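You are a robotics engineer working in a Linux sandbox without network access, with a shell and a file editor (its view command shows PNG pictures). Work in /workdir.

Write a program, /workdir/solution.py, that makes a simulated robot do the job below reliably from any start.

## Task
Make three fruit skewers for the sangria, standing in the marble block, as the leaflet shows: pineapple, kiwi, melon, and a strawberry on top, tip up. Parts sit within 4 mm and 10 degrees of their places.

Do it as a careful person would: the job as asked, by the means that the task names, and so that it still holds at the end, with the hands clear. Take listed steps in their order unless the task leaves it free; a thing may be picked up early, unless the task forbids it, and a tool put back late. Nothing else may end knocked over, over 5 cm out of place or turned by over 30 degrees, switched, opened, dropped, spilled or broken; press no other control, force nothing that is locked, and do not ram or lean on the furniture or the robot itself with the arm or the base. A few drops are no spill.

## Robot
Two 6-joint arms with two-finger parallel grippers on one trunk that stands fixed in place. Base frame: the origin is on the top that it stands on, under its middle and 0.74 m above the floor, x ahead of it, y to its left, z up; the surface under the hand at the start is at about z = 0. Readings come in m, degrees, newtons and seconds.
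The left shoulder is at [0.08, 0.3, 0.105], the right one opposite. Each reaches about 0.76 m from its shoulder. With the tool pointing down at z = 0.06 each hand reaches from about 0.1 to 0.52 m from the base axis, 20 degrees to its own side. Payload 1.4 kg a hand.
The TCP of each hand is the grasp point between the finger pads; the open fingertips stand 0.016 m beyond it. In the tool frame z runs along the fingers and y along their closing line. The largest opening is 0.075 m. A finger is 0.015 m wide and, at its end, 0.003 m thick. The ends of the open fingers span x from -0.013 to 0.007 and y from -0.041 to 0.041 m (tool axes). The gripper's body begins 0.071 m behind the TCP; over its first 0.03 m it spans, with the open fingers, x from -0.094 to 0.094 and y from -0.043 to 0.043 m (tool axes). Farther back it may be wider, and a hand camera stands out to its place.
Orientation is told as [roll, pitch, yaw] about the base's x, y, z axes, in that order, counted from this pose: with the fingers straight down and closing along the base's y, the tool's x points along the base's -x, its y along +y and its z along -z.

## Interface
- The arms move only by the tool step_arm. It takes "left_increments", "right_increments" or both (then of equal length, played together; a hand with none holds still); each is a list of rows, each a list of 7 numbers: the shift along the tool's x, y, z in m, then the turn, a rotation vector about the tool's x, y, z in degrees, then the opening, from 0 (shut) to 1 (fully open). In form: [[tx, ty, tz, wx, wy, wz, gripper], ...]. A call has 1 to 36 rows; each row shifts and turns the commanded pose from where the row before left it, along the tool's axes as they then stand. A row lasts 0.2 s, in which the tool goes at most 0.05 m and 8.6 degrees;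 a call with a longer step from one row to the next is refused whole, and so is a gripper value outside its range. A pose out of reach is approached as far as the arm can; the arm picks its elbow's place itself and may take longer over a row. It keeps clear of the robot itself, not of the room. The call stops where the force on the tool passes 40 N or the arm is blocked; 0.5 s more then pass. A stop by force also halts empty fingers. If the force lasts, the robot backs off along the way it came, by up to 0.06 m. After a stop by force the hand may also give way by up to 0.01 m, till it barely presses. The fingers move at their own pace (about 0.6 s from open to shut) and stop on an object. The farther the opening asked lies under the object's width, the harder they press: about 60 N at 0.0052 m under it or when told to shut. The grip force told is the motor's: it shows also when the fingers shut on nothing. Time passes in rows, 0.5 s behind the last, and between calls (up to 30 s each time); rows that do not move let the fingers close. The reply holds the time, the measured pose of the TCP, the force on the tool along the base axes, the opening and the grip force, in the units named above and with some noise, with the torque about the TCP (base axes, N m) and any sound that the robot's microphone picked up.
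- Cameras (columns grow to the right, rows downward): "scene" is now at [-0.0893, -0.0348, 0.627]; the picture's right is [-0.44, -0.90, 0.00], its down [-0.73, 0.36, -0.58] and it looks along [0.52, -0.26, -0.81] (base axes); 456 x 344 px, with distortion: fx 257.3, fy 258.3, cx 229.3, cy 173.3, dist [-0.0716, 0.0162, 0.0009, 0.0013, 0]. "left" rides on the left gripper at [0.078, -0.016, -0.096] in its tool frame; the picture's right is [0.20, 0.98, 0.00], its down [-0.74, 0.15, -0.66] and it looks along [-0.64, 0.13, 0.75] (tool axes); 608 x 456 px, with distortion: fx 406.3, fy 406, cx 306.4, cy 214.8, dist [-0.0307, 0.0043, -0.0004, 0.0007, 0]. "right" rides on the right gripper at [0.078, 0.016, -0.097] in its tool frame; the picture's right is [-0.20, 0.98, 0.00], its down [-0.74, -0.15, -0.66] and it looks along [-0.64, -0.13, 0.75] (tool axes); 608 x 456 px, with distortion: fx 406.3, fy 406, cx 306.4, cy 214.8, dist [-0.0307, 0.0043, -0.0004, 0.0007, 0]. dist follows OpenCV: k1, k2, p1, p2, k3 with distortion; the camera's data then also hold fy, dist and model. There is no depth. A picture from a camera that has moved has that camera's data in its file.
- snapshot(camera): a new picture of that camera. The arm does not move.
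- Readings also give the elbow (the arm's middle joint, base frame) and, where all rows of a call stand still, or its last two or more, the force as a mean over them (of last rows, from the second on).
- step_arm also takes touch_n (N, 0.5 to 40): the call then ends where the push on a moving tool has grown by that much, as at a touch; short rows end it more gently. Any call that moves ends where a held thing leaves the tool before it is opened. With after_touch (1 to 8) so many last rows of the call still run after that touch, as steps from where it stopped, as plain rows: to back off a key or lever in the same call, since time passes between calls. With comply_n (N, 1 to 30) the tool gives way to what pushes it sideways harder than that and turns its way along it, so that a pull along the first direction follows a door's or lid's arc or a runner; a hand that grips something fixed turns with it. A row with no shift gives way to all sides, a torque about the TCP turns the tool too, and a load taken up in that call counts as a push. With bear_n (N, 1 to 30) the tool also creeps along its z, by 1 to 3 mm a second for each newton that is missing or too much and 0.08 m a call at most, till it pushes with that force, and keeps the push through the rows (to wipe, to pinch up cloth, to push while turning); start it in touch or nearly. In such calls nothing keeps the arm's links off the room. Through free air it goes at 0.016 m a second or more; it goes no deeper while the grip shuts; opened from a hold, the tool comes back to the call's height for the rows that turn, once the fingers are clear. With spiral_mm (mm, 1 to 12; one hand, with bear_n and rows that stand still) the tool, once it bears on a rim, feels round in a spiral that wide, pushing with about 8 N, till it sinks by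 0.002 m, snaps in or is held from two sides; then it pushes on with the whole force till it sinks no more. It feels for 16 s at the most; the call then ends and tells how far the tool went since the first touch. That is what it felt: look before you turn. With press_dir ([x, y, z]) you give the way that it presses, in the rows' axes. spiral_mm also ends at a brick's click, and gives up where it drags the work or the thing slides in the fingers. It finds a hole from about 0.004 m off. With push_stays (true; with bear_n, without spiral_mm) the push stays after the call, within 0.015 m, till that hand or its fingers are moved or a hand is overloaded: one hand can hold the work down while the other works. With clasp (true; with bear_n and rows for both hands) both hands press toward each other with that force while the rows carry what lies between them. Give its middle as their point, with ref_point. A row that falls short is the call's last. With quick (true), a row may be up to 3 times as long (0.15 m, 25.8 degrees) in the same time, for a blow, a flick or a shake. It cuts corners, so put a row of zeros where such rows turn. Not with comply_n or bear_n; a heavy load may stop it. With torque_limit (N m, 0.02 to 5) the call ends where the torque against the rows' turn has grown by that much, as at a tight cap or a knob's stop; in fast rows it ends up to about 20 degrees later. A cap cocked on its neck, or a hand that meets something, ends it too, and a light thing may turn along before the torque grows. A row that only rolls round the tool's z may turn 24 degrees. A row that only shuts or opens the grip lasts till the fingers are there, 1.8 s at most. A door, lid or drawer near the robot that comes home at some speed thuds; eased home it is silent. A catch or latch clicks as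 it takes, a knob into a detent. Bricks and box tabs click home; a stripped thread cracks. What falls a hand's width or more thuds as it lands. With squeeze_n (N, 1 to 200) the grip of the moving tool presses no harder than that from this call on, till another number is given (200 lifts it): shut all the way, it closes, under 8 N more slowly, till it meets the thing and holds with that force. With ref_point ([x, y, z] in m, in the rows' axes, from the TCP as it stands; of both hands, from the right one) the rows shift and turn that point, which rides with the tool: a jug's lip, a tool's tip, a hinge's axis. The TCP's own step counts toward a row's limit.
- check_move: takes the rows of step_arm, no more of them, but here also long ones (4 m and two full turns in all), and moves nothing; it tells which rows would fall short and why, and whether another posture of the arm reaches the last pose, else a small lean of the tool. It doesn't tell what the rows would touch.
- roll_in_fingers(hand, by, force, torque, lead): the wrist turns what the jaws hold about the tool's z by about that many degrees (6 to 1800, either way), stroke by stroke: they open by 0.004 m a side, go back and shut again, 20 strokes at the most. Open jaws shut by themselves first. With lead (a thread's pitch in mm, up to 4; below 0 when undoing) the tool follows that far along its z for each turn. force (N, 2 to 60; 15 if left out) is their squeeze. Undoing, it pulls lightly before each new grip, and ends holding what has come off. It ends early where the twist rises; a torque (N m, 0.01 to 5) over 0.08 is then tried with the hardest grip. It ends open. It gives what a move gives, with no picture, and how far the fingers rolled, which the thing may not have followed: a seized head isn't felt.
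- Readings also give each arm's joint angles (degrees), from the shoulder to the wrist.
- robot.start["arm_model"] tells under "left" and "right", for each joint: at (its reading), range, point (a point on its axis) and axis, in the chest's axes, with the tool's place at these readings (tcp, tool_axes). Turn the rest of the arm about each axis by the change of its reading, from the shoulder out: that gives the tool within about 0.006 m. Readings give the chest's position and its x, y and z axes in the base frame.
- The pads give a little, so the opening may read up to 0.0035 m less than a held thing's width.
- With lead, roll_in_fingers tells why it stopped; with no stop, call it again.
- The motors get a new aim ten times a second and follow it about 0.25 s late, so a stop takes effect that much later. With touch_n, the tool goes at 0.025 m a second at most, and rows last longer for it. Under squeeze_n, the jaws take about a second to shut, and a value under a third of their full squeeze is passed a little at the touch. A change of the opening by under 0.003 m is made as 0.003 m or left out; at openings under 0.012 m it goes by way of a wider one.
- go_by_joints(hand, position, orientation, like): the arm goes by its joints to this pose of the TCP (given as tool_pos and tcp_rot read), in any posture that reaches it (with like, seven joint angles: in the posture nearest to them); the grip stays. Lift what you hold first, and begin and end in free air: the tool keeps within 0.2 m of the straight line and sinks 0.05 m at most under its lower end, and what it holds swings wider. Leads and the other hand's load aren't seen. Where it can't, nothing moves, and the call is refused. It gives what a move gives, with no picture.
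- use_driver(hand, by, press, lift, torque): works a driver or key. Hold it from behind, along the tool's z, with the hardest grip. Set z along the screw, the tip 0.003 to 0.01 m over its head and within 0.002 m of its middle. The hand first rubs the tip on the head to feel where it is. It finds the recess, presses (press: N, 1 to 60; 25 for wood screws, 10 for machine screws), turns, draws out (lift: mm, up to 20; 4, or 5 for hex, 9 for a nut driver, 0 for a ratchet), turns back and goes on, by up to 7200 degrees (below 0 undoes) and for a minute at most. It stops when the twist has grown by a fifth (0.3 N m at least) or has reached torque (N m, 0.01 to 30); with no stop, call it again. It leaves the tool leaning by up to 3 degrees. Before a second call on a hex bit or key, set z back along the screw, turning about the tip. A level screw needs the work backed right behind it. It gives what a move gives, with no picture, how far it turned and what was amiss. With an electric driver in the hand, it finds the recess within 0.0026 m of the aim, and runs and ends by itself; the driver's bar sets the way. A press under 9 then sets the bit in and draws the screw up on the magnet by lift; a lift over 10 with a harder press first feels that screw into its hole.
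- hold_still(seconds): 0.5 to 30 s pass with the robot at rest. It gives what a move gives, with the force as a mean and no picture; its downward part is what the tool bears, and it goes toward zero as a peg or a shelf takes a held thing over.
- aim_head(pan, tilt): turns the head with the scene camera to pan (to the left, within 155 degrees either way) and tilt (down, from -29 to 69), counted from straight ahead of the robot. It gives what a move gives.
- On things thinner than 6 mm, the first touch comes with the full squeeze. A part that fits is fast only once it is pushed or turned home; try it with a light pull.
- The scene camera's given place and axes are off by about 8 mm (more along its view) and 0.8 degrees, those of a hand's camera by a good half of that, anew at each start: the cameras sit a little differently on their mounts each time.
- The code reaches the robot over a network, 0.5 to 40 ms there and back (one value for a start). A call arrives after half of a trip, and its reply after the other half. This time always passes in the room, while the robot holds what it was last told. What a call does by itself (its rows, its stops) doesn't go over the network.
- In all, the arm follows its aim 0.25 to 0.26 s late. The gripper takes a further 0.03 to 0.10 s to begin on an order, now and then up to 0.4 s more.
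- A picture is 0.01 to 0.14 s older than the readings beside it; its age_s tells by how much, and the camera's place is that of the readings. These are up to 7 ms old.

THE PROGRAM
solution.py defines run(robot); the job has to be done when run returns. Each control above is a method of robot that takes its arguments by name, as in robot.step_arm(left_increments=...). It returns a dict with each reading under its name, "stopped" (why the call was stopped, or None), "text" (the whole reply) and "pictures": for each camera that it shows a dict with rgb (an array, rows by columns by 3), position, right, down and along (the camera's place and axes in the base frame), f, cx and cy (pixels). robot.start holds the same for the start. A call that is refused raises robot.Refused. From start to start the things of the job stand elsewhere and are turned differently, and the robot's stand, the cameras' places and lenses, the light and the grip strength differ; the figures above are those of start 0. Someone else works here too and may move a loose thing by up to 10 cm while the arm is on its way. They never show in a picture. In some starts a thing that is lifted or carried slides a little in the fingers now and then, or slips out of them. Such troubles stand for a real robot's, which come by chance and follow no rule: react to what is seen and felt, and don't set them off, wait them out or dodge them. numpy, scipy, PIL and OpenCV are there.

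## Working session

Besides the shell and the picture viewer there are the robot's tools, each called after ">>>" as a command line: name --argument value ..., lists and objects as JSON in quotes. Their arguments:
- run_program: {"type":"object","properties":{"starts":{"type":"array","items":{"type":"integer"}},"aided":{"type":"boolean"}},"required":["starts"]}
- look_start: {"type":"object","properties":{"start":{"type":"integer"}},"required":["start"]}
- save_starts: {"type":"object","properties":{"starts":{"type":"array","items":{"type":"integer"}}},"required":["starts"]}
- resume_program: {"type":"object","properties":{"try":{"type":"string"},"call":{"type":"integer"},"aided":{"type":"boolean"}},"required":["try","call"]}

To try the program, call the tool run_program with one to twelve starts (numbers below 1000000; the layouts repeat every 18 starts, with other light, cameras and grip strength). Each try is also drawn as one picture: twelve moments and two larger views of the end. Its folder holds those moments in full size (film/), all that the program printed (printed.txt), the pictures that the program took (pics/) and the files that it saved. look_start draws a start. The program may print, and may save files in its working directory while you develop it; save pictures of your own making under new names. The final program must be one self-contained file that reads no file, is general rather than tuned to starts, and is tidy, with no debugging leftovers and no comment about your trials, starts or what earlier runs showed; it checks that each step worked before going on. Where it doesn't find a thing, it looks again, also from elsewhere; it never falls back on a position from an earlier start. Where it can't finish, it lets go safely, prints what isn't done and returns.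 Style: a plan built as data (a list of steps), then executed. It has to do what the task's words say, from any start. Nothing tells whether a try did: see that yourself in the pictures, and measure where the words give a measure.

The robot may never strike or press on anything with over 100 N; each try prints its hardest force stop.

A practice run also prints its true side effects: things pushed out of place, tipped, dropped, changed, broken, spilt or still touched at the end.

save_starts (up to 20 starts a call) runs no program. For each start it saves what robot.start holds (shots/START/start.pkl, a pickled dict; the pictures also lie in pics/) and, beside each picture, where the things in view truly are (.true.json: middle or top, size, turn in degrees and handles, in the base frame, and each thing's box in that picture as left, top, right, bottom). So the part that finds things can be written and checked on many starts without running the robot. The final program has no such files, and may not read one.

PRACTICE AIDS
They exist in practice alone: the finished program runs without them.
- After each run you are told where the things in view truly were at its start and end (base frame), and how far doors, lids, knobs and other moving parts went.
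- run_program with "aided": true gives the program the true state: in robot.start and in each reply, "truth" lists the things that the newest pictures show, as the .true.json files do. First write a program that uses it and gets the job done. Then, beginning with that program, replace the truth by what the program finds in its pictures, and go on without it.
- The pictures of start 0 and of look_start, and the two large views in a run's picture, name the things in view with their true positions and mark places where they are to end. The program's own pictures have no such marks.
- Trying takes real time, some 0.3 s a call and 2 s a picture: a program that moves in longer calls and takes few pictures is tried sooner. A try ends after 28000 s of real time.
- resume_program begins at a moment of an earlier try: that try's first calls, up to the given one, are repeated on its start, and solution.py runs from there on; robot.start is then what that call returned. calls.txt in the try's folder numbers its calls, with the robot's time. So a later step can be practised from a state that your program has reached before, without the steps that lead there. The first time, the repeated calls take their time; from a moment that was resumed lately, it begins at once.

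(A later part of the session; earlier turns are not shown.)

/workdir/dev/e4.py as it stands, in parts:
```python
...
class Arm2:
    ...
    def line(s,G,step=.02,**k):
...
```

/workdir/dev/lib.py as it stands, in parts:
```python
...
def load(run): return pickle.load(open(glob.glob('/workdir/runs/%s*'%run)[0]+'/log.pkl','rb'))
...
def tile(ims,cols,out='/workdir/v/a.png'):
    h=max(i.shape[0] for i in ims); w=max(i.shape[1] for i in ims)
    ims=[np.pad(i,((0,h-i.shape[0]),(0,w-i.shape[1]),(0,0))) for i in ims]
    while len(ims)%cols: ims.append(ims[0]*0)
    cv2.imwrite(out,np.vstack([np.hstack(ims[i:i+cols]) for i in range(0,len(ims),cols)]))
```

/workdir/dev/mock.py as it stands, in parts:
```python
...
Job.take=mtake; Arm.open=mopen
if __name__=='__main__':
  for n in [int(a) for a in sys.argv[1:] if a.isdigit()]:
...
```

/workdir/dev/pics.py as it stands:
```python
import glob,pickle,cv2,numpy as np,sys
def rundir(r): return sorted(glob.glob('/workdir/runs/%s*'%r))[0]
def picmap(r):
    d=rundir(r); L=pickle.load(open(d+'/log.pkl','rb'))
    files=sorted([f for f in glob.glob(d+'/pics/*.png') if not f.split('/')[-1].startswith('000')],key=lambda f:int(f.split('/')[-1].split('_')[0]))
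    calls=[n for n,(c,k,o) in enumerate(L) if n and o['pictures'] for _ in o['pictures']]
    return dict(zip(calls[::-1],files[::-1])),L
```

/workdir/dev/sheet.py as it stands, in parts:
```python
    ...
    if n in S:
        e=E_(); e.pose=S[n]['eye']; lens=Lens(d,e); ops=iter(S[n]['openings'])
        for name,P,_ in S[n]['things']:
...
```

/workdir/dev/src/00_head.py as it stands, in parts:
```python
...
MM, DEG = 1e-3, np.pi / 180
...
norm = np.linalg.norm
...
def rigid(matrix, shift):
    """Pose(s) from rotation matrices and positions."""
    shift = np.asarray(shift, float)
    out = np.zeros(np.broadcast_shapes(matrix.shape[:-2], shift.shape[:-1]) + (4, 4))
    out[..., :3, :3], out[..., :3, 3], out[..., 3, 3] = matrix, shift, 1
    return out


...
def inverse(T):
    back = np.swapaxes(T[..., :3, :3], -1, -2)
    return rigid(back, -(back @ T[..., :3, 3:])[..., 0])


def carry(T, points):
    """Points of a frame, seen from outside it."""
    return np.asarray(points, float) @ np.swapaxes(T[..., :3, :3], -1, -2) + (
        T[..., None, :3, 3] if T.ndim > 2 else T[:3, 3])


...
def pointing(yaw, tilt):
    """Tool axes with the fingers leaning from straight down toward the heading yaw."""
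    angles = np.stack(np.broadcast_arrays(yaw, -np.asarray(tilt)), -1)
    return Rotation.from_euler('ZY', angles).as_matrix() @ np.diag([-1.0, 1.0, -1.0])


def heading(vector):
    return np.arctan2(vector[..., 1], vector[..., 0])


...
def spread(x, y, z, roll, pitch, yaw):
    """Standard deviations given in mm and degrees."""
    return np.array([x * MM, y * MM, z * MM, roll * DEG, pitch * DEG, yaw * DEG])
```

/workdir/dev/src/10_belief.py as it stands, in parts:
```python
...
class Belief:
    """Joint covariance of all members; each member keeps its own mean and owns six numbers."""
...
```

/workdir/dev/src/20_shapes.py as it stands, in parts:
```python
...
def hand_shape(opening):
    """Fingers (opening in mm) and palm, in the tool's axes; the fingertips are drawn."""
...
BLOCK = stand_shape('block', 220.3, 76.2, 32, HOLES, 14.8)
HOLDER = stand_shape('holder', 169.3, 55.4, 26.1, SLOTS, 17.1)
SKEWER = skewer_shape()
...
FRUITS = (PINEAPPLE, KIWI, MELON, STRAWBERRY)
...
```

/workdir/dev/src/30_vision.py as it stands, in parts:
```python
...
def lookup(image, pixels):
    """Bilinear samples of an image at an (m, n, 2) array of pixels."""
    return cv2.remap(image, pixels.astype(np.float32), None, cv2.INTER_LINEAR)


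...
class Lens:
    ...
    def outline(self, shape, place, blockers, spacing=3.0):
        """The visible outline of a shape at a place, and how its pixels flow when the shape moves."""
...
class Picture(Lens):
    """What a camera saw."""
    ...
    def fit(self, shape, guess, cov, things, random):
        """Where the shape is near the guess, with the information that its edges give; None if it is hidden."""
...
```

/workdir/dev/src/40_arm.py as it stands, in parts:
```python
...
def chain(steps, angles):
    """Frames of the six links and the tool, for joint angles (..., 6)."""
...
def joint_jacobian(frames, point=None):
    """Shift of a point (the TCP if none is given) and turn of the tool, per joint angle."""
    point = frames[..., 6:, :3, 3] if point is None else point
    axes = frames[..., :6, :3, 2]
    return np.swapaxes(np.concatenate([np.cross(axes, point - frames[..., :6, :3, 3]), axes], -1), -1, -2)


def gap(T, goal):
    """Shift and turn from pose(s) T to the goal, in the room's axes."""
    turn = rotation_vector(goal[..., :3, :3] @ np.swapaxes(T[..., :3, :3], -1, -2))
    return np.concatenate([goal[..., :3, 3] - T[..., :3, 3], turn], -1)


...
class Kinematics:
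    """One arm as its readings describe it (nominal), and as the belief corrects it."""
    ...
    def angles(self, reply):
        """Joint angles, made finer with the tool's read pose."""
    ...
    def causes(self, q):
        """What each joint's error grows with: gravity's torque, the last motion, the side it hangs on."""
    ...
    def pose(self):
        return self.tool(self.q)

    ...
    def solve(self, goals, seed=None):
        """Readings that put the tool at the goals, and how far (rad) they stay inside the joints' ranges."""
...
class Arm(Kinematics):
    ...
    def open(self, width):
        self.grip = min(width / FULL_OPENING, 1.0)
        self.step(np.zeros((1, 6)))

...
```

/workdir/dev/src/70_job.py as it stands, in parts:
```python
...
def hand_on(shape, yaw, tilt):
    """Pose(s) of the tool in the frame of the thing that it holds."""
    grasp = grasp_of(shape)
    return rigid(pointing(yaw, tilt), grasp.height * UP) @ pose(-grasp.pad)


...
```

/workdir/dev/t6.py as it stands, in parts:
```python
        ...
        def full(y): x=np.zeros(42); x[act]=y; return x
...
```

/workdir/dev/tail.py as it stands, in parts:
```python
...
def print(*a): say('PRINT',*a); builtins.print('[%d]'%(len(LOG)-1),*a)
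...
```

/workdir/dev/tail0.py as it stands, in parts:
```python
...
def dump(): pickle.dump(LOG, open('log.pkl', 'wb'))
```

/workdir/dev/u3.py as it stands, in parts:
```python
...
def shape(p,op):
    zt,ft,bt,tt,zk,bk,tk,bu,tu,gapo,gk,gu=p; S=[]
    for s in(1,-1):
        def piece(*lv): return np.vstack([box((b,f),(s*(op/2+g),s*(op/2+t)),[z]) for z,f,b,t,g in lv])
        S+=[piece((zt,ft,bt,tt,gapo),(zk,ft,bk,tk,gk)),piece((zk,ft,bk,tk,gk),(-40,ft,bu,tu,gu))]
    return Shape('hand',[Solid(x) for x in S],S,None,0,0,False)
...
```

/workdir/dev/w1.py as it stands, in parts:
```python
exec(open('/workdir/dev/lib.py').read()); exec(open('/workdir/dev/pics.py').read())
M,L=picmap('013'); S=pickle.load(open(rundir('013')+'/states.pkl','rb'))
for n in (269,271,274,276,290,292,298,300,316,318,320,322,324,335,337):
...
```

View /workdir/v/a.png

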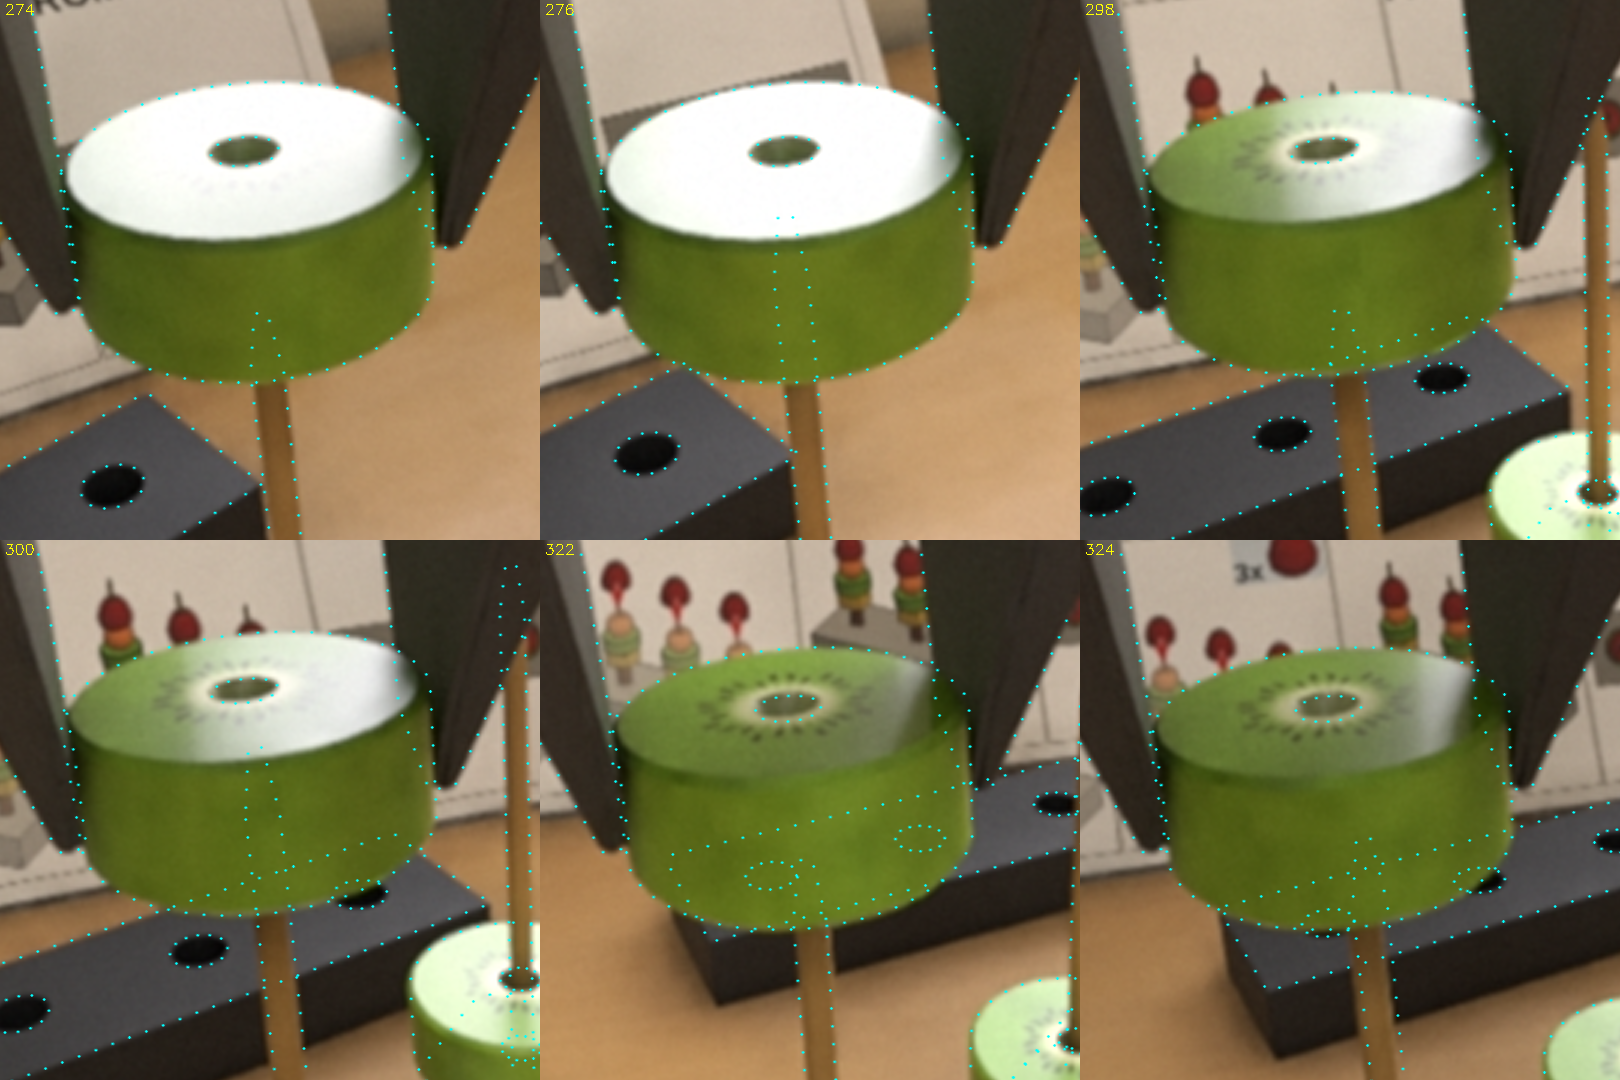

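```bash
cd /workdir && cat > dev/w2.py <<'E'
exec(open('/workdir/dev/lib.py').read()); exec(open('/workdir/dev/pics.py').read())
M,L=picmap('013'); K=Kinematics(Belief(),L[0][2],'right')
# replay the command
cmd=None; q=K.angles(L[0][2]); out=[]
for n,(c,k,o) in enumerate(L):
    if c=='go_by_joints' and k['hand']=='right':
        cmd=rigid(Rotation.from_euler('xyz',k['orientation'],degrees=True).as_matrix()@pointing(0,0),k['position'])
    if c=='step_arm' and 'right_increments' in k:
        for r in k['right_increments']: cmd=cmd@pose(r[:3],np.radians(r[3:6]))
        q1=K.angles(o); qc=q1.copy()
        for _ in range(5):
            F=chain(K.steps,qc-K.zero); qc=qc+np.linalg.solve(joint_jacobian(F),gap(F[6],cmd))
        out.append((n,len(k['right_increments']),q,qc,q1)); q=q1
pickle.dump(out,open('/workdir/dev/resp.pkl','wb'))
for n,m,q0,qc,q1 in out:
    if 71<=n<=86 or 96<=n<=106 or 211<=n<=225: print(n,m,'lead',np.degrees(qc-q0) if m==1 else '', 'moved',np.degrees(q1-q0),'left',np.degrees(qc-q1))
E
python3 dev/w2.py
```

```text
71 11 lead  moved [ 10.6  -50.93  46.83  -1.24  17.75  48.55] left [ 0.73 -0.61  0.49 -0.31  0.93  0.77]
73 1 lead [ 0.    2.3  -0.   -0.73  0.   -0.59] moved [-0.2   2.36  0.05 -0.34 -0.05 -0.47] left [ 0.2  -0.06 -0.05 -0.39  0.05 -0.12]
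74 1 lead [ 0.    2.3  -0.   -0.89  0.    0.  ] moved [ 0.05  1.93  0.04 -0.68  0.07  0.02] left [-0.05  0.37 -0.04 -0.21 -0.07 -0.02]
75 1 lead [ 0.    0.67 -0.    0.    0.    0.7 ] moved [ 0.02  0.58  0.06 -0.04  0.03  0.29] left [-0.02  0.09 -0.06  0.04 -0.03  0.41]
76 1 lead [ 0.   -0.65 -0.    0.    0.    0.48] moved [-0.13 -0.05 -0.04  0.03 -0.07  0.08] left [ 0.13 -0.59  0.04 -0.03  0.07  0.4 ]
77 1 lead [ 0.   -0.56 -0.    0.    0.    0.  ] moved [-0.02  0.   -0.   -0.01 -0.02 -0.16] left [ 0.02 -0.57  0.    0.01  0.02  0.16]
78 1 lead [ 0.   -0.53 -0.    0.    0.    0.53] moved [ 0.01 -0.01 -0.01  0.01  0.03  0.15] left [-0.01 -0.53  0.01 -0.01 -0.03  0.38]
79 1 lead [ 0.   -0.54 -0.    0.    0.    0.  ] moved [-0.02 -0.15 -0.   -0.   -0.01 -0.08] left [ 0.02 -0.39  0.    0.    0.01  0.08]
80 1 lead [ 0.    0.   -0.    0.    0.    0.53] moved [ 0.23  0.04 -0.02  0.06  0.08  0.61] left [-0.23 -0.04  0.02 -0.06 -0.08 -0.07]
81 1 lead [ 0.   -0.45 -0.    0.    0.    0.  ] moved [ 0.2  -0.09  0.   -0.    0.03  0.05] left [-0.2  -0.35 -0.    0.   -0.03 -0.05]
82 1 lead [-1.    0.   -0.    0.    0.    0.77] moved [-0.74  0.08 -0.01 -0.01 -0.1   0.22] left [-0.26 -0.08  0.01  0.01  0.1   0.55]
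83 1 lead [ 0.    0.   -0.    0.    0.    0.44] moved [ 0.1  -0.05  0.03 -0.01  0.06  0.34] left [-0.1   0.05 -0.03  0.01 -0.06  0.1 ]
84 1 lead [ 0.    0.   -0.    0.    0.   -0.43] moved [-0.09  0.05 -0.03  0.01 -0.07 -0.33] left [ 0.09 -0.05  0.03 -0.01  0.07 -0.1 ]
86 7 lead  moved [ 0.28 -2.31  4.4  -3.31  0.11 -0.49] left [ 0.42 -0.74  1.02 -1.    0.46 -0.55]
96 8 lead  moved [ -1.35  11.32 -15.68   3.92  -0.67  -1.47] left [-0.3   0.66 -0.51  0.39 -0.45 -0.4 ]
97 1 lead [-0.    0.73 -0.    0.    0.   -1.01] moved [ 0.16  0.16  0.02 -0.04  0.09 -0.7 ] left [-0.16  0.57 -0.02  0.04 -0.09 -0.31]
98 1 lead [-0.    0.56 -0.    0.    0.    0.73] moved [-0.01  0.04 -0.05  0.01 -0.    0.39] left [ 0.01  0.52  0.05 -0.01  0.    0.34]
99 1 lead [-0.    0.    0.89 -0.54  0.    0.  ] moved [-0.01 -0.08  0.07 -0.03  0.   -0.  ] left [ 0.01  0.08  0.82 -0.52 -0.    0.  ]
100 1 lead [-0.    0.58 -0.    0.    0.    0.  ] moved [-0.02  0.07 -0.07  0.03  0.   -0.01] left [ 0.02  0.51  0.07 -0.03 -0.    0.01]
101 1 lead [-0.    0.55 -0.    0.   -0.69 -0.8 ] moved [ 0.13 -0.02  0.01  0.02 -0.12 -0.58] left [-0.13  0.57 -0.01 -0.02 -0.57 -0.22]
102 1 lead [-0.    0.57 -0.    0.    0.    0.76] moved [-0.1  -0.01  0.05 -0.04  0.04  0.4 ] left [ 0.1   0.58 -0.05  0.04 -0.04  0.36]
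103 1 lead [-0.    0.55 -0.    0.    0.    0.  ] moved [ 0.    0.02  0.   -0.02  0.    0.  ] left [-0.    0.52 -0.    0.02 -0.   -0.  ]
104 1 lead [-0.    0.52 -0.    0.    0.    0.  ] moved [ 0.03 -0.01 -0.    0.01 -0.01  0.02] left [-0.03  0.53  0.   -0.01  0.01 -0.02]
105 1 lead [-0.    0.53 -0.    0.    0.    0.  ] moved [-0.04  0.02 -0.    0.01  0.   -0.02] left [ 0.04  0.51  0.   -0.01 -0.    0.02]
106 1 lead [-0.    0.51 -0.    0.    0.   -0.51] moved [-0.04  0.12 -0.07  0.1   0.08 -0.22] left [ 0.04  0.39  0.07 -0.1  -0.08 -0.3 ]
212 1 lead [ 0.    1.2   1.18  0.   -0.91  0.  ] moved [-0.57  1.14  0.83  0.08 -0.85 -0.7 ] left [ 0.57  0.06  0.35 -0.08 -0.06  0.7 ]
213 1 lead [ 0.   -0.63 -0.    0.   -0.68  0.  ] moved [-0.37 -0.14 -0.02 -0.   -0.39 -0.24] left [ 0.37 -0.49  0.02  0.   -0.29  0.24]
214 1 lead [ 0.8  -0.53 -0.    0.    0.    0.6 ] moved [0. 0. 0. 0. 0. 0.] left [ 0.8  -0.53 -0.    0.    0.    0.6 ]
215 1 lead [ 0.8  -0.53 -0.    0.    0.    0.6 ] moved [-0.02 -0.    0.   -0.    0.    0.03] left [ 0.82 -0.52 -0.    0.   -0.    0.57]
216 1 lead [ 0.85 -0.59 -0.    0.    0.    0.  ] moved [ 0.11 -0.01 -0.01  0.02  0.01 -0.31] left [ 0.73 -0.58  0.01 -0.02 -0.01  0.31]
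217 1 lead [ 0.71 -0.5  -0.    0.    0.    0.84] moved [ 0.    0.01 -0.   -0.   -0.    0.28] left [ 0.71 -0.51  0.    0.    0.    0.57]
218 1 lead [ 0.71 -0.51 -0.    0.    0.    0.6 ] moved [ 0.11 -0.   -0.02  0.   -0.01  0.01] left [ 0.6  -0.5   0.02 -0.    0.01  0.59]
219 1 lead [ 0.56  0.   -0.    0.    0.    0.93] moved [ 0.1   0.18  0.04  0.05 -0.02  0.03] left [ 0.46 -0.18 -0.04 -0.05  0.02  0.9 ]
220 1 lead [ 0.   -0.68 -0.    0.   -0.63  0.  ] moved [-0.31 -0.07 -0.    0.04 -0.48 -0.2 ] left [ 0.31 -0.61  0.   -0.04 -0.15  0.2 ]
221 1 lead [ 0.   -0.6  -0.    0.    0.66  0.  ] moved [-0.13 -0.1  -0.04  0.    0.33 -0.3 ] left [ 0.13 -0.5   0.04 -0.    0.33  0.3 ]
222 1 lead [ 0.    0.   -0.    0.   -0.65  1.2 ] moved [-0.26  0.08 -0.04  0.03 -0.53  0.5 ] left [ 0.26 -0.08  0.04 -0.03 -0.12  0.7 ]
223 1 lead [ 0.    0.   -0.    0.    0.    0.89] moved [-0.24  0.13  0.03  0.08 -0.06  0.19] left [ 0.24 -0.13 -0.03 -0.08  0.06  0.7 ]
225 7 lead  moved [ 1.84 -2.15  3.95 -3.8   2.37  1.88] left [ 0.83 -0.78  0.88 -0.84  0.76  0.71]
```

```bash
cd /workdir && cat > dev/w3.py <<'E'
exec(open('/workdir/dev/lib.py').read())
import matplotlib; matplotlib.use('Agg'); import matplotlib.pyplot as plt
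out=pickle.load(open('/workdir/dev/resp.pkl','rb'))
f,a=plt.subplots(6,2,figsize=(15,12))
for j in range(6):
    for n,m,q0,qc,q1 in out:
        mv=np.degrees(q1-q0)[j]; lf=np.degrees(qc-q1)[j]
        a[j,0].plot(n,lf,'.',color='r' if mv>.1 else 'b' if mv<-.1 else 'k',ms=9 if m>1 else 4)
        if m==1: a[j,1].plot(np.degrees(qc-q0)[j],mv,'.k')
    a[j,0].grid(); a[j,1].grid(); a[j,1].set_xlim(-2,2); a[j,1].set_ylim(-1.5,1.5)
plt.tight_layout(); plt.savefig('/workdir/v/a.png',dpi=90)
E
python3 dev/w3.py
```

```text
Traceback (most recent call last):
  File "/workdir/dev/w3.py", line 2, in <module>
    import matplotlib; matplotlib.use('Agg'); import matplotlib.pyplot as plt
    ^^^^^^^^^^^^^^^^^
ModuleNotFoundError: No module named 'matplotlib'
```

View /workdir/v/a.png

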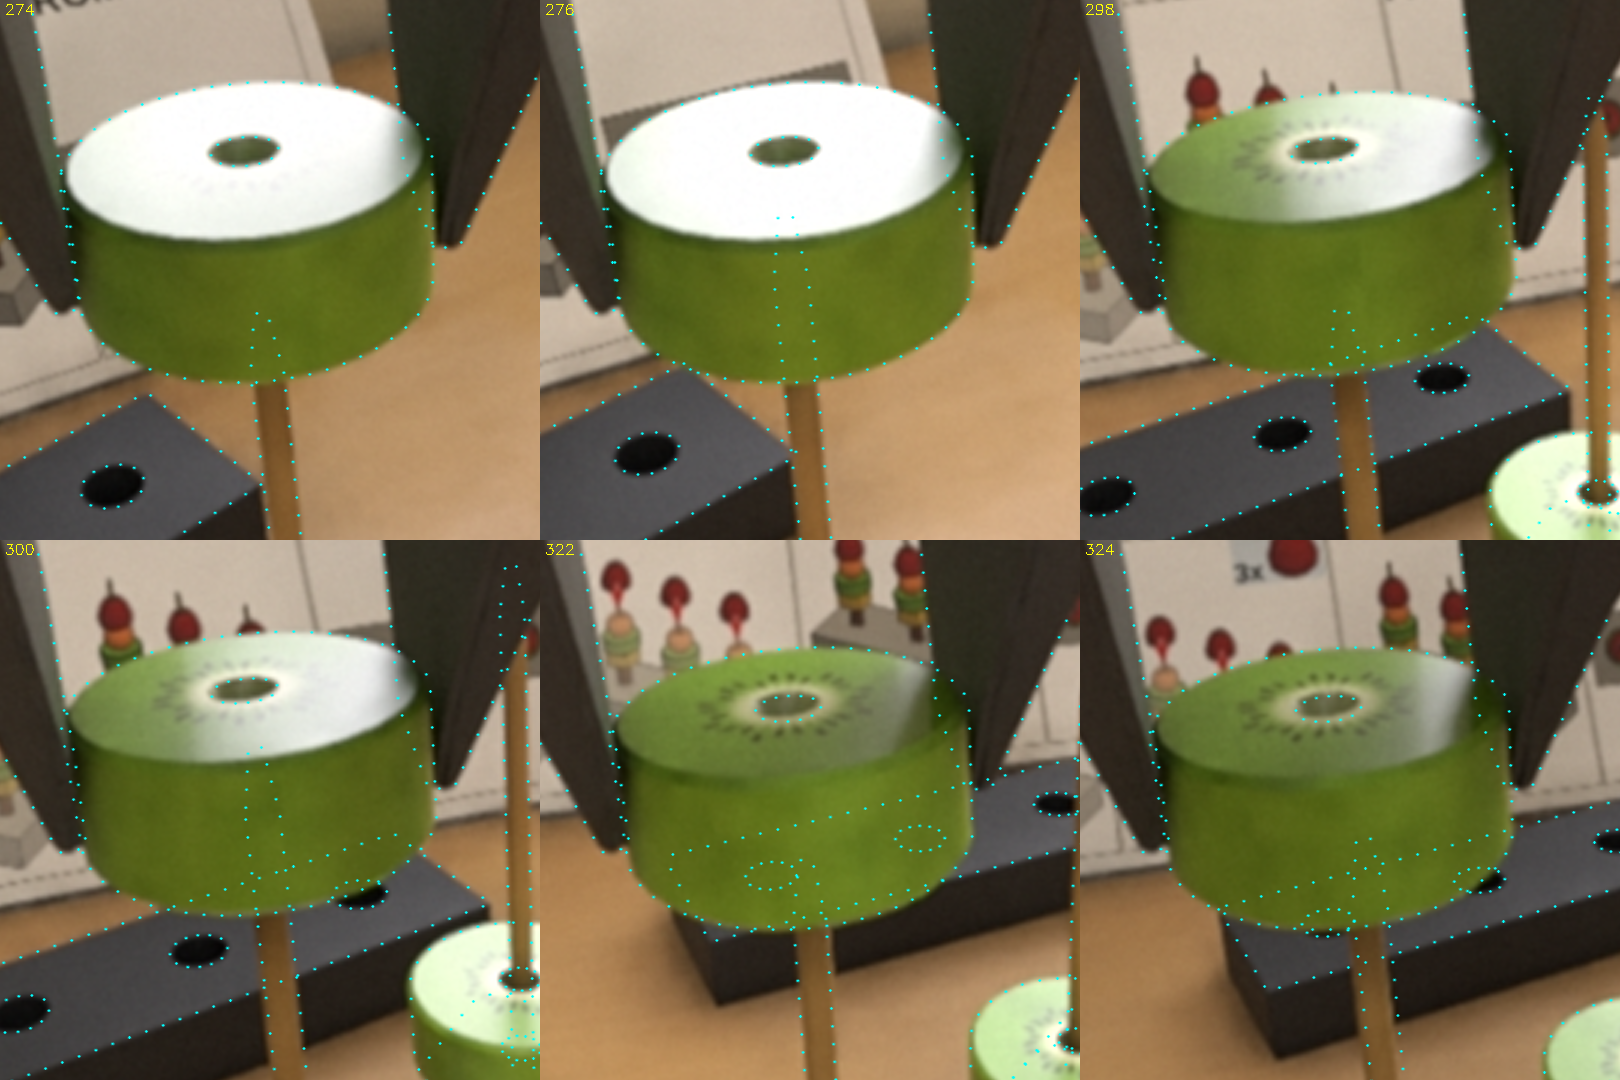

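```bash
cd /workdir && cat >> dev/lib.py <<'E'
def plot(series,xl,yl,size=(620,150),title=''):
    im=np.full((size[1],size[0],3),255,np.uint8); f=lambda x,y:(int((x-xl[0])/(xl[1]-xl[0])*size[0]),int((yl[1]-y)/(yl[1]-yl[0])*size[1]))
    for v in np.arange(np.ceil(yl[0]*2)/2,yl[1],.5 if yl[1]<3 else 2): cv2.line(im,f(xl[0],v),f(xl[1],v),(120,)*3 if v==0 else (215,)*3)
    if xl[1]<10:
        for v in np.arange(np.ceil(xl[0]*2)/2,xl[1],.5): cv2.line(im,f(v,yl[0]),f(v,yl[1]),(120,)*3 if v==0 else (215,)*3)
    for x,y,c,r in series: cv2.circle(im,f(x,y),r,c,-1)
    cv2.rectangle(im,(0,0),(size[0]-1,size[1]-1),(0,0,0)); cv2.putText(im,title,(4,14),0,.5,(0,0,0)); return im
E
cat > dev/w3.py <<'E'
exec(open('/workdir/dev/lib.py').read())
out=pickle.load(open('/workdir/dev/resp.pkl','rb')); ims=[]
for j in range(6):
    a=[];b=[]
    for n,m,q0,qc,q1 in out:
        mv=np.degrees(q1-q0)[j]; lf=np.degrees(qc-q1)[j]
        a.append((n,lf,(0,0,255) if mv>.1 else (255,0,0) if mv<-.1 else (0,0,0),3 if m>1 else 1))
        if m==1: b.append((np.degrees(qc-q0)[j],mv,(0,0,0),2))
    ims+=[plot(a,(0,380),(-1.3,1.3),title='left j%d'%(j+1)),plot(b,(-2,2),(-1.3,1.3),title='moved vs lead')]
tile(ims,2)
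E
python3 dev/w3.py
```

```text
(no output)
```

View /workdir/v/a.png

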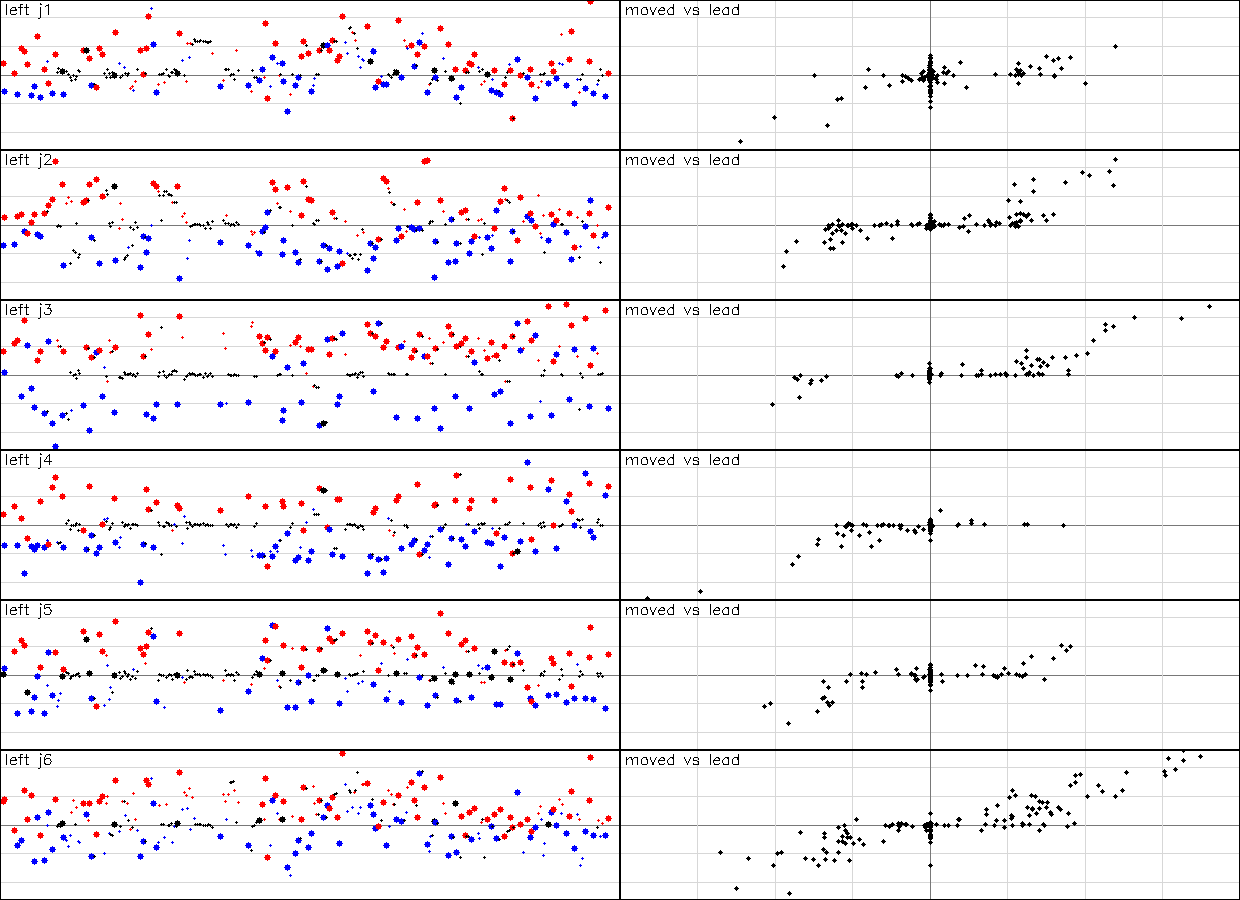

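```bash
cd /workdir && cat > dev/w4.py <<'E'
exec(open('/workdir/dev/lib.py').read()); exec(open('/workdir/dev/pics.py').read())
M,L=picmap(sys.argv[1]); K=Kinematics(Belief(),L[0][2],'right')
cmd=None; q=K.angles(L[0][2]); out=[]; qc=q.copy()
def ik(qc,cmd):
    for _ in range(4):
        F=chain(K.steps,qc-K.zero); qc=qc+np.linalg.solve(joint_jacobian(F),gap(F[6],cmd))
    return qc
for n,(c,k,o) in enumerate(L):
    if c=='go_by_joints' and k['hand']=='right':
        cmd=rigid(Rotation.from_euler('xyz',k['orientation'],degrees=True).as_matrix()@pointing(0,0),k['position']); qc=ik(qc,cmd)
    if c=='step_arm' and 'right_increments' in k:
        P=[qc]
        for r in k['right_increments']: cmd=cmd@pose(r[:3],np.radians(r[3:6])); qc=ik(qc,cmd); P.append(qc)
        P=np.array(P); q1=K.angles(o)
        if len(P)>4:
            D=np.degrees(P[-1]-P[-5:-1]); way=np.sign(D[0])*(abs(D[0])>1.5)*((D*np.sign(D[0])>-.02).all(0))
            out.append((n,way,np.degrees(qc-q1),K.causes(q1)[0],q1,abs(D[-2])))
np.random.seed(0)
N=len(out); rows=[];y=[];idx=[]
for i,(n,way,lf,tq,q1,v) in enumerate(out):
    Ji=np.linalg.inv(joint_jacobian(chain(K.steps,q1-K.zero),np.array([.25,-.3,.15])))
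    for j in range(6):
        if way[j]:
            r=np.zeros(30+6*N); r[j]=way[j]; r[6+j]=way[j]*abs(tq[j]); r[12+j]=tq[j]; r[18+j]=way[j]*v[j]; r[24+j]=q1[j]-[0,0,2,1.2,1.57,0][j]; r[30+6*i:36+6*i]=Ji[j]*np.array([MM/DEG]*3+[1]*3); rows.append(r); y.append(lf[j]); idx.append((i,j))
A=np.array(rows);y=np.array(y);idx=np.array(idx)
for sd in (1e-3,.15,.4):
    R=np.zeros((30+6*N,30+6*N)); R[:30,:30]=np.eye(30)*.3
    for i in range(N):
        w=.12/(np.array([sd]*3+[sd/5]*3)); R[30+6*i:36+6*i,30+6*i:36+6*i]=np.diag(w)
        if i: R[30+6*i:36+6*i,24+6*i:30+6*i]=-np.diag(w)
    x=np.linalg.lstsq(np.vstack([A,R]),np.r_[y,np.zeros(len(R))],rcond=None)[0]; e=y-A@x
    print(sd); print(x[:30].reshape(5,6)); print('rms',np.array([e[idx[:,1]==j].std() for j in range(6)]))
    if sd==.15:
        for i in range(0,N,7): print(out[i][0],x[30+6*i:36+6*i],out[i][3])
E
python3 dev/w4.py 013
```

```text
0.001
[[ 0.28  0.13  0.55  0.53  0.59  0.32]
 [-0.    0.08  0.01 -0.16 -0.35  0.01]
 [ 0.   -0.01  0.    0.19  0.05 -0.09]
 [ 0.03  0.02 -0.01 -0.02 -0.02  0.  ]
 [ 0.    0.    0.07  0.32 -0.08  0.02]]
rms [0.32 0.22 0.25 0.3  0.2  0.35]
0.15
[[ 0.21  0.11  0.55  0.49  0.5   0.3 ]
 [-0.    0.09  0.01 -0.12 -0.19 -0.01]
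 [-0.   -0.02 -0.01  0.17 -0.11  0.  ]
 [ 0.06  0.01 -0.   -0.01  0.03  0.03]
 [ 0.07  0.09 -0.01  0.25  0.16  0.02]]
rms [0.17 0.15 0.2  0.23 0.13 0.19]
2 [ 0.2  -0.02 -0.21  0.03 -0.02  0.01] [ 0.    4.79  4.84  0.16 -0.02 -0.  ]
19 [-0.26  0.36 -0.18  0.03 -0.08  0.  ] [ 0.    3.58  4.89  0.2  -0.02 -0.  ]
38 [ 0.29  0.08  0.26  0.03 -0.07  0.06] [ 0.    8.95  4.97  0.37  0.02 -0.  ]
63 [ 0.16  0.59 -0.01 -0.04 -0.1   0.03] [ 0.    8.41  5.34  0.64  0.1  -0.  ]
94 [ 0.32  0.8  -0.34 -0.02 -0.12  0.02] [ 0.    7.24  5.18  0.48 -0.01 -0.  ]
163 [ 0.71  1.06 -0.47  0.04 -0.03 -0.01] [ 0.    0.45  5.06  0.47 -0.03 -0.  ]
181 [ 0.55  0.4  -0.39  0.09  0.03  0.05] [ 0.    3.75  5.26  0.69 -0.1  -0.  ]
201 [-0.05  0.85 -0.23 -0.01  0.11  0.04] [ 0.    2.17  5.41  0.79  0.18 -0.  ]
227 [ 0.06  1.1  -1.05 -0.09  0.11  0.04] [ 0.    1.62  5.34  0.64  0.22 -0.  ]
244 [-0.03  0.9  -0.76 -0.08  0.18  0.04] [ 0.   -1.65  4.85  0.77 -0.15 -0.  ]
262 [ 0.09  0.75 -0.82 -0.12  0.25 -0.02] [ 0.    9.68  5.38  0.8  -0.06 -0.  ]
280 [-0.67  0.2  -0.62 -0.06  0.19 -0.01] [ 0.    0.33  5.17  0.68  0.22 -0.  ]
301 [-0.32 -0.15 -0.7  -0.02  0.21 -0.03] [ 0.    1.08  5.56  0.92  0.01 -0.  ]
317 [-0.62 -0.31 -1.01 -0.01  0.33 -0.08] [ 0.   -0.7   4.83  0.54  0.18 -0.  ]
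338 [-1.14 -0.49 -1.18 -0.07  0.38 -0.09] [ 0.    0.39  4.9   0.81 -0.07 -0.  ]
359 [-1.81 -0.41 -1.2  -0.1   0.37 -0.12] [ 0.    0.    5.08  0.9  -0.07 -0.  ]
0.4
[[ 0.23  0.1   0.5   0.47  0.49  0.32]
 [-0.    0.09  0.02 -0.12 -0.23 -0.  ]
 [ 0.   -0.03 -0.02  0.17 -0.13 -0.  ]
 [ 0.07  0.01 -0.    0.    0.04  0.03]
 [ 0.1   0.14  0.05  0.22  0.22 -0.  ]]
rms [0.09 0.09 0.15 0.19 0.08 0.11]
```

```bash
cd /workdir && for v in "4,4" "4,1" "4,2" "3,1" "5,2"; do a=${v%,*}; b=${v#*,}; echo $v; sed "s/cmd@pose(r\[:3\],np.radians(r\[3:6\]))/cmd@pose(np.round(r[:3],$a),np.radians(np.round(r[3:6],$b)))/; s/(1e-3,.15,.4)/(1e-3,)/" dev/w4.py > /tmp/w.py; python3 /tmp/w.py 013 | grep rms; done; python3 - <<'E'
import pickle
L=pickle.load(open('/workdir/runs/013_start8/log.pkl','rb'))
for n in (69,71,73,214,316-1,323): print(n,L[n][2]['text'].split('truth')[0][:700],'\n')
E
```

```text
4,4
rms [0.32 0.24 0.25 0.28 0.2  0.35]
4,1
rms [0.63 0.34 0.46 0.35 0.46 0.82]
4,2
rms [0.29 0.2  0.25 0.28 0.19 0.31]
3,1
rms [5.52 1.66 1.87 2.33 1.88 5.3 ]
5,2
rms [0.3  0.2  0.26 0.29 0.2  0.32]
69 clock: 119.1
left_tool_pos: [-0.2045, 0.6364, 0.227]
left_tcp_rot: [0.2, -29.5, 127.8]
left_ft_force: [1.0, -0.5, -0.6]
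left_mean force: [1.14, -1.02, -0.71]
left_ft_torque: [-0.03, -0.02, 0.0]
left_opening: 0.075
left_grasp_force: 0.2
left_joint angles: [-128.1, 22.3, 0.0, 56.0, 72.2, 90.0, -0.3]
left_elbow: [-0.0141, 0.3948, 0.3489]
right_tool_pos: [0.4644, -0.3862, 0.1081]
right_tcp_rot: [2.0, -21.7, 15.6]
right_ft_force: [5.1, -1.9, 2.0]
right_mean force: [-0.65, 0.54, 0.42]
right_ft_torque: [-0.01, 0.02, 0.02]
right_opening: 0.0028
right_grasp_force: 58.1
right_joint angles: [-14.1, 23.0, 0.0, 80.6, 58.4, 77.7, -28.2]
right_elbow: [0.1789, -0.33, 0.3481]
right joints allow a turn about  

71 clock: 123.4
left_tool_pos: [-0.2045, 0.6365, 0.227]
left_tcp_rot: [0.2, -29.5, 127.8]
left_ft_force: [1.2, 0.0, -0.2]
left_ft_torque: [-0.02, -0.06, 0.01]
left_opening: 0.075
left_grasp_force: 0.1
left_joint angles: [-128.1, 22.3, 0.0, 56.0, 72.2, 90.0, -0.3]
left_elbow: [-0.0141, 0.3948, 0.3489]
right_tool_pos: [0.2623, -0.313, 0.1538]
right_tcp_rot: [3.7, -24.1, -25.8]
right_ft_force: [2.0, -1.0, 2.6]
right_ft_torque: [0.04, 0.05, 0.05]
right_opening: 0.0031
right_grasp_force: 19.8
right_joint angles: [-3.5, -27.9, 0.0, 119.6, 64.4, 95.4, 20.4]
right_elbow: [-0.043, -0.2943, 0.3379]
right joints allow a turn about the tool's z of: [100.0, -160.0]
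chest position: [0.0, 0.0001, 0.105]
chest 

73 clock: 124.5
left_tool_pos: [-0.2045, 0.6365, 0.227]
left_tcp_rot: [0.2, -29.5, 127.8]
left_ft_force: [0.5, -0.9, -0.6]
left_ft_torque: [-0.02, -0.01, -0.01]
left_opening: 0.075
left_grasp_force: 0.1
left_joint angles: [-128.1, 22.3, 0.0, 56.0, 72.2, 90.0, -0.3]
left_elbow: [-0.0141, 0.3948, 0.3489]
right_tool_pos: [0.2652, -0.3141, 0.1463]
right_tcp_rot: [2.8, -22.2, -25.2]
right_ft_force: [-2.0, 0.3, -2.1]
right_ft_torque: [-0.02, 0.01, -0.08]
right_opening: 0.0031
right_grasp_force: 19.7
right_joint angles: [-3.7, -25.5, 0.0, 119.7, 64.1, 95.4, 19.9]
right_elbow: [-0.034, -0.2938, 0.3429]
right joints allow a turn about the tool's z of: [100.0, -150.0]
chest position: [0.0, 0.0001, 0.105] 

214 clock: 290.9
left_tool_pos: [-0.2054, 0.6369, 0.2261]
left_tcp_rot: [0.2, -29.5, 127.8]
left_ft_force: [0.1, 0.1, 0.1]
left_ft_torque: [-0.03, 0.01, 0.0]
left_opening: 0.075
left_grasp_force: 0.0
left_joint angles: [-128.2, 22.5, 0.0, 55.9, 72.1, 90.0, -0.3]
left_elbow: [-0.0152, 0.395, 0.3491]
right_tool_pos: [0.2603, -0.3219, 0.197]
right_tcp_rot: [3.4, -31.9, 36.1]
right_ft_force: [1.0, 0.8, -0.7]
right_ft_torque: [-0.05, -0.01, -0.02]
right_opening: 0.0285
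right_grasp_force: 2.6
right_joint angles: [-19.8, -22.9, 0.0, 107.2, 79.5, 62.0, -52.7]
right_elbow: [-0.0179, -0.272, 0.3479]
right joints allow a turn about the tool's z of: [190.0, -60.0]
chest position: [0.0, 0.0001, 0.105]
chest  

315 clock: 452.2
left_tool_pos: [-0.2057, 0.6371, 0.2256]
left_tcp_rot: [0.2, -29.4, 127.8]
left_ft_force: [-0.5, 0.3, 0.3]
left_mean force: [0.02, 0.18, -0.42]
left_ft_torque: [0.01, -0.03, 0.0]
left_opening: 0.075
left_grasp_force: 0.0
left_joint angles: [-128.2, 22.6, 0.0, 55.9, 72.1, 90.0, -0.4]
left_elbow: [-0.0152, 0.395, 0.3491]
right_tool_pos: [0.1192, -0.2545, 0.1382]
right_tcp_rot: [4.9, -30.9, 7.8]
right_ft_force: [-1.6, 2.0, 2.9]
right_mean force: [-1.39, 1.01, 3.07]
right_ft_torque: [0.02, 0.08, 0.03]
right_opening: 0.0366
right_grasp_force: 7.3
right_joint angles: [60.6, -61.4, 0.0, 131.6, 85.9, 110.9, 47.0]
right_elbow: [-0.0439, -0.484, 0.2319]
right joints allow a turn about the 

323 clock: 466.6
left_tool_pos: [-0.2058, 0.6371, 0.2256]
left_tcp_rot: [0.2, -29.4, 127.8]
left_ft_force: [-0.5, 0.6, -0.7]
left_ft_torque: [-0.02, -0.01, 0.02]
left_opening: 0.075
left_grasp_force: 0.0
left_joint angles: [-128.2, 22.6, 0.0, 55.9, 72.1, 90.0, -0.4]
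left_elbow: [-0.0152, 0.395, 0.3491]
right_tool_pos: [0.2111, -0.2545, 0.1932]
right_tcp_rot: [3.7, -30.1, -5.0]
right_ft_force: [-0.4, -0.1, 6.5]
right_ft_torque: [-0.06, 0.03, 0.03]
right_opening: 0.0366
right_grasp_force: 7.3
right_joint angles: [20.4, -39.7, 0.0, 116.3, 74.3, 99.0, 22.0]
right_elbow: [-0.079, -0.352, 0.308]
right joints allow a turn about the tool's z of: [110.0, -170.0]
chest position: [0.0, 0.0001, 0.105]
chest 
```

```bash
cd /workdir && cat > dev/w5.py <<'E'
exec(open('/workdir/dev/lib.py').read()); exec(open('/workdir/dev/pics.py').read())
import inspect,re
M,L=picmap('013'); S=pickle.load(open(rundir('013')+'/states.pkl','rb')); SH={s.name:s for s in (BLOCK,HOLDER,SKEWER,*FRUITS)}
class E_: pass
def make(n):
    im=cv2.imread(M[n])[...,::-1]; d=dict(L[n][2]['pictures']['right'],rgb=im); e=E_(); e.pose=S[n]['eye']; ops=iter(S[n]['openings']); T=[]
    for name,P,_ in S[n]['things']:
        t=E_(); t.pose=P; t.shape=hand_shape(round(next(ops)/MM,1)) if name=='hand' else SH[name]; T.append(t)
    return Picture(d,e),T
W=[1.0]
def edges(self, outline, reach):
        steps = np.arange(-reach - 1, reach + 1.01, 0.5)
        at = outline.pixels[:, None] + steps[:, None] * outline.normals[:, None]
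        profile = lookup(self.colour, at)
        rise = profile[:, 2:] - profile[:, :-2]
        own = profile[:, :1] / norm(profile[:, :1] + 1e-3, axis=2, keepdims=True)
        slope = norm(rise - (1 - W[0]) * (rise * own).sum(2, keepdims=True) * own, axis=2)
        left, peak, right = slope[:, :-2], slope[:, 1:-1], slope[:, 2:]
        floor = 0.018 * (lookup(self.light, at)[:, 2:-2] + 30)
        nx, ny = outline.normals.T[..., None]
        grain = lookup(self.grain, at[:, 2:-2])
        square = grain[..., 0] * (nx * nx - ny * ny) + grain[..., 1] * 2 * nx * ny > 0.5 * norm(grain, axis=2)
        worth = np.sqrt(peak) * np.exp(-(steps[2:-2] / reach) ** 2)
        worth *= (peak >= left) & (peak >= right) & (peak > floor) & square
        pick = np.arange(len(worth)), worth.argmax(1)
        bend = np.minimum(left - 2 * peak + right, -1e-6)[pick]
        return steps[2:-2][pick[1]] + 0.25 * ((left - right)[pick] / bend).clip(-1, 1), worth[pick] > 0
if __name__=='__main__':
  Picture.edges=edges
  for grp,tilt in (((175,177,180,182),24),((209,211,224,226),30),((245,247,251,253),30),((269,271,274,276),24),((290,292,298,300),30),((316,318,320,322,327,340),30)):
    for n in grp:
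        pic,T=make(n); hand,load=T[0],T[1]; s='%d %s'%(n,load.shape.name[:2])
        nominal=hand.pose@inverse(hand_on(load.shape,heading((inverse(load.pose)@hand.pose)[:3,2]),tilt*DEG))
        for w in (1,.4,.2):
            W[0]=w; f=pic.fit(load.shape,nominal,np.diag(spread(4,4,4,4,4,4)**2),[t for t in T if t is not load],np.random.default_rng(0))
            rel=inverse(hand.pose)@f.pose; s+=' | %.2f %s %5.1f'%(f.share,(carry(rel,[0,0,.011])/MM-[0,0,10]).round(1),np.degrees(np.arctan2(rel[0,2],-rel[2,2])))
        print(s)
E
python3 dev/w5.py
```

```text
175 pi | 0.81 [-0.7 -0.4  0.5] -22.9 | 0.85 [-0.8 -0.4  0.5] -23.7 | 0.88 [-1.  -0.4  0.7] -23.8
177 pi | 0.81 [-0.4 -0.3  0.1] -23.3 | 0.84 [-0.4 -0.3  0. ] -23.4 | 0.78 [-0.5 -0.3  0.2] -23.0
180 pi | 0.79 [-0.7 -0.4  0.6] -21.8 | 0.80 [-0.7 -0.4  0.6] -22.1 | 0.79 [-0.4 -0.2  0. ] -23.7
182 pi | 0.79 [-0.5 -0.3  0.4] -22.3 | 0.79 [-0.5 -0.1  0.3] -22.6 | 0.80 [-0.5 -0.1  0.3] -22.8
209 pi | 0.88 [-1.1 -0.3  1.4] -30.5 | 0.86 [-1.3 -0.4  1.5] -30.6 | 0.83 [-1.3 -0.3  1.7] -31.0
211 pi | 0.91 [-0.5 -0.1  0.8] -30.1 | 0.81 [-1.  -0.2  1.4] -29.7 | 0.86 [-1.3 -0.3  1.7] -30.3
224 pi | 0.92 [-0.6 -0.1  0.9] -30.0 | 0.86 [-0.9 -0.1  1.2] -30.1 | 0.84 [-1.1 -0.2  1.4] -30.0
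226 pi | 0.88 [-0.7  0.   1. ] -30.1 | 0.86 [-0.7 -0.   1. ] -29.9 | 0.77 [-1.  -0.1  1.4] -29.6
245 pi | 0.88 [-0.4 -0.3  1.1] -29.9 | 0.83 [-0.6 -0.3  1.5] -29.5 | 0.85 [-0.7 -0.3  1.6] -29.4
247 pi | 0.91 [ 0.2 -0.2  0.4] -29.2 | 0.84 [ 0.1 -0.2  0.6] -29.4 | 0.81 [-0.2 -0.3  1. ] -29.9
251 pi | 0.86 [ 0.5 -0.2  0.8] -31.7 | 0.85 [ 0.2 -0.2  0.6] -28.8 | 0.85 [-0.4 -0.3  1.2] -29.6
253 pi | 0.84 [ 0.5 -0.2  0.7] -31.7 | 0.85 [ 0.2 -0.3  0.6] -29.8 | 0.80 [-0.5 -0.3  1.3] -30.4
269 ki | 0.98 [-2.2 -0.2  0.6] -24.3 | 0.99 [-2.2 -0.3  0.6] -24.2 | 0.99 [-2.3 -0.3  0.7] -24.2
271 ki | 0.97 [-2.4 -0.3  0.8] -24.0 | 0.98 [-2.3 -0.4  0.7] -24.1 | 0.99 [-2.3 -0.3  0.7] -24.2
274 ki | 0.99 [-2.3 -0.3  0.7] -24.1 | 0.99 [-2.3 -0.3  0.7] -24.1 | 0.99 [-2.2 -0.3  0.7] -24.2
276 ki | 0.98 [-2.2 -0.3  0.5] -24.1 | 0.97 [-2.2 -0.3  0.6] -24.1 | 0.98 [-2.3 -0.3  0.7] -24.2
290 ki | 0.98 [-2.4 -0.5  0.9] -28.8 | 0.97 [-2.3 -0.5  0.8] -28.8 | 0.95 [-2.3 -0.5  0.8] -28.9
292 ki | 0.95 [-2.8 -0.4  1.4] -28.4 | 0.95 [-2.9 -0.4  1.4] -29.1 | 0.96 [-2.9 -0.4  1.5] -29.1
298 ki | 0.95 [-2.6 -0.5  1.3] -28.4 | 0.92 [-2.9 -0.4  1.4] -29.1 | 0.91 [-3.  -0.4  1.5] -29.1
300 ki | 0.91 [-2.5 -0.4  1.1] -28.4 | 0.88 [-3.  -0.4  1.5] -29.2 | 0.91 [-3.1 -0.5  1.6] -29.1
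316 ki | 0.72 [-3.2 -0.6  4.6] -27.7 | 0.75 [-3.2 -0.6  4.6] -27.9 | 0.74 [-5.5 -1.1  8.1] -27.5
318 ki | 0.84 [-2.8 -0.9  4.3] -27.4 | 0.82 [-3.6 -1.   5.5] -27.4 | 0.84 [-3.  -1.   4.5] -27.9
320 ki | 0.86 [-2.4 -0.7  3.8] -27.4 | 0.85 [-2.8 -0.8  4.2] -27.8 | 0.80 [-3.1 -0.8  4.6] -27.8
322 ki | 0.86 [-3.6 -1.1  5.9] -27.1 | 0.87 [-4.2 -1.2  6.8] -26.7 | 0.83 [-3.6 -0.8  5.1] -28.2
327 ki | 0.89 [-4.8 -1.1  7.4] -26.6 | 0.91 [-4.9 -1.1  7.4] -26.7 | 0.91 [-4.9 -1.1  7.3] -26.7
340 ki | 0.89 [-2.5 -0.8  3.9] -27.3 | 0.92 [-2.5 -0.8  3.8] -27.4 | 0.90 [-2.5 -0.8  3.9] -27.5
```

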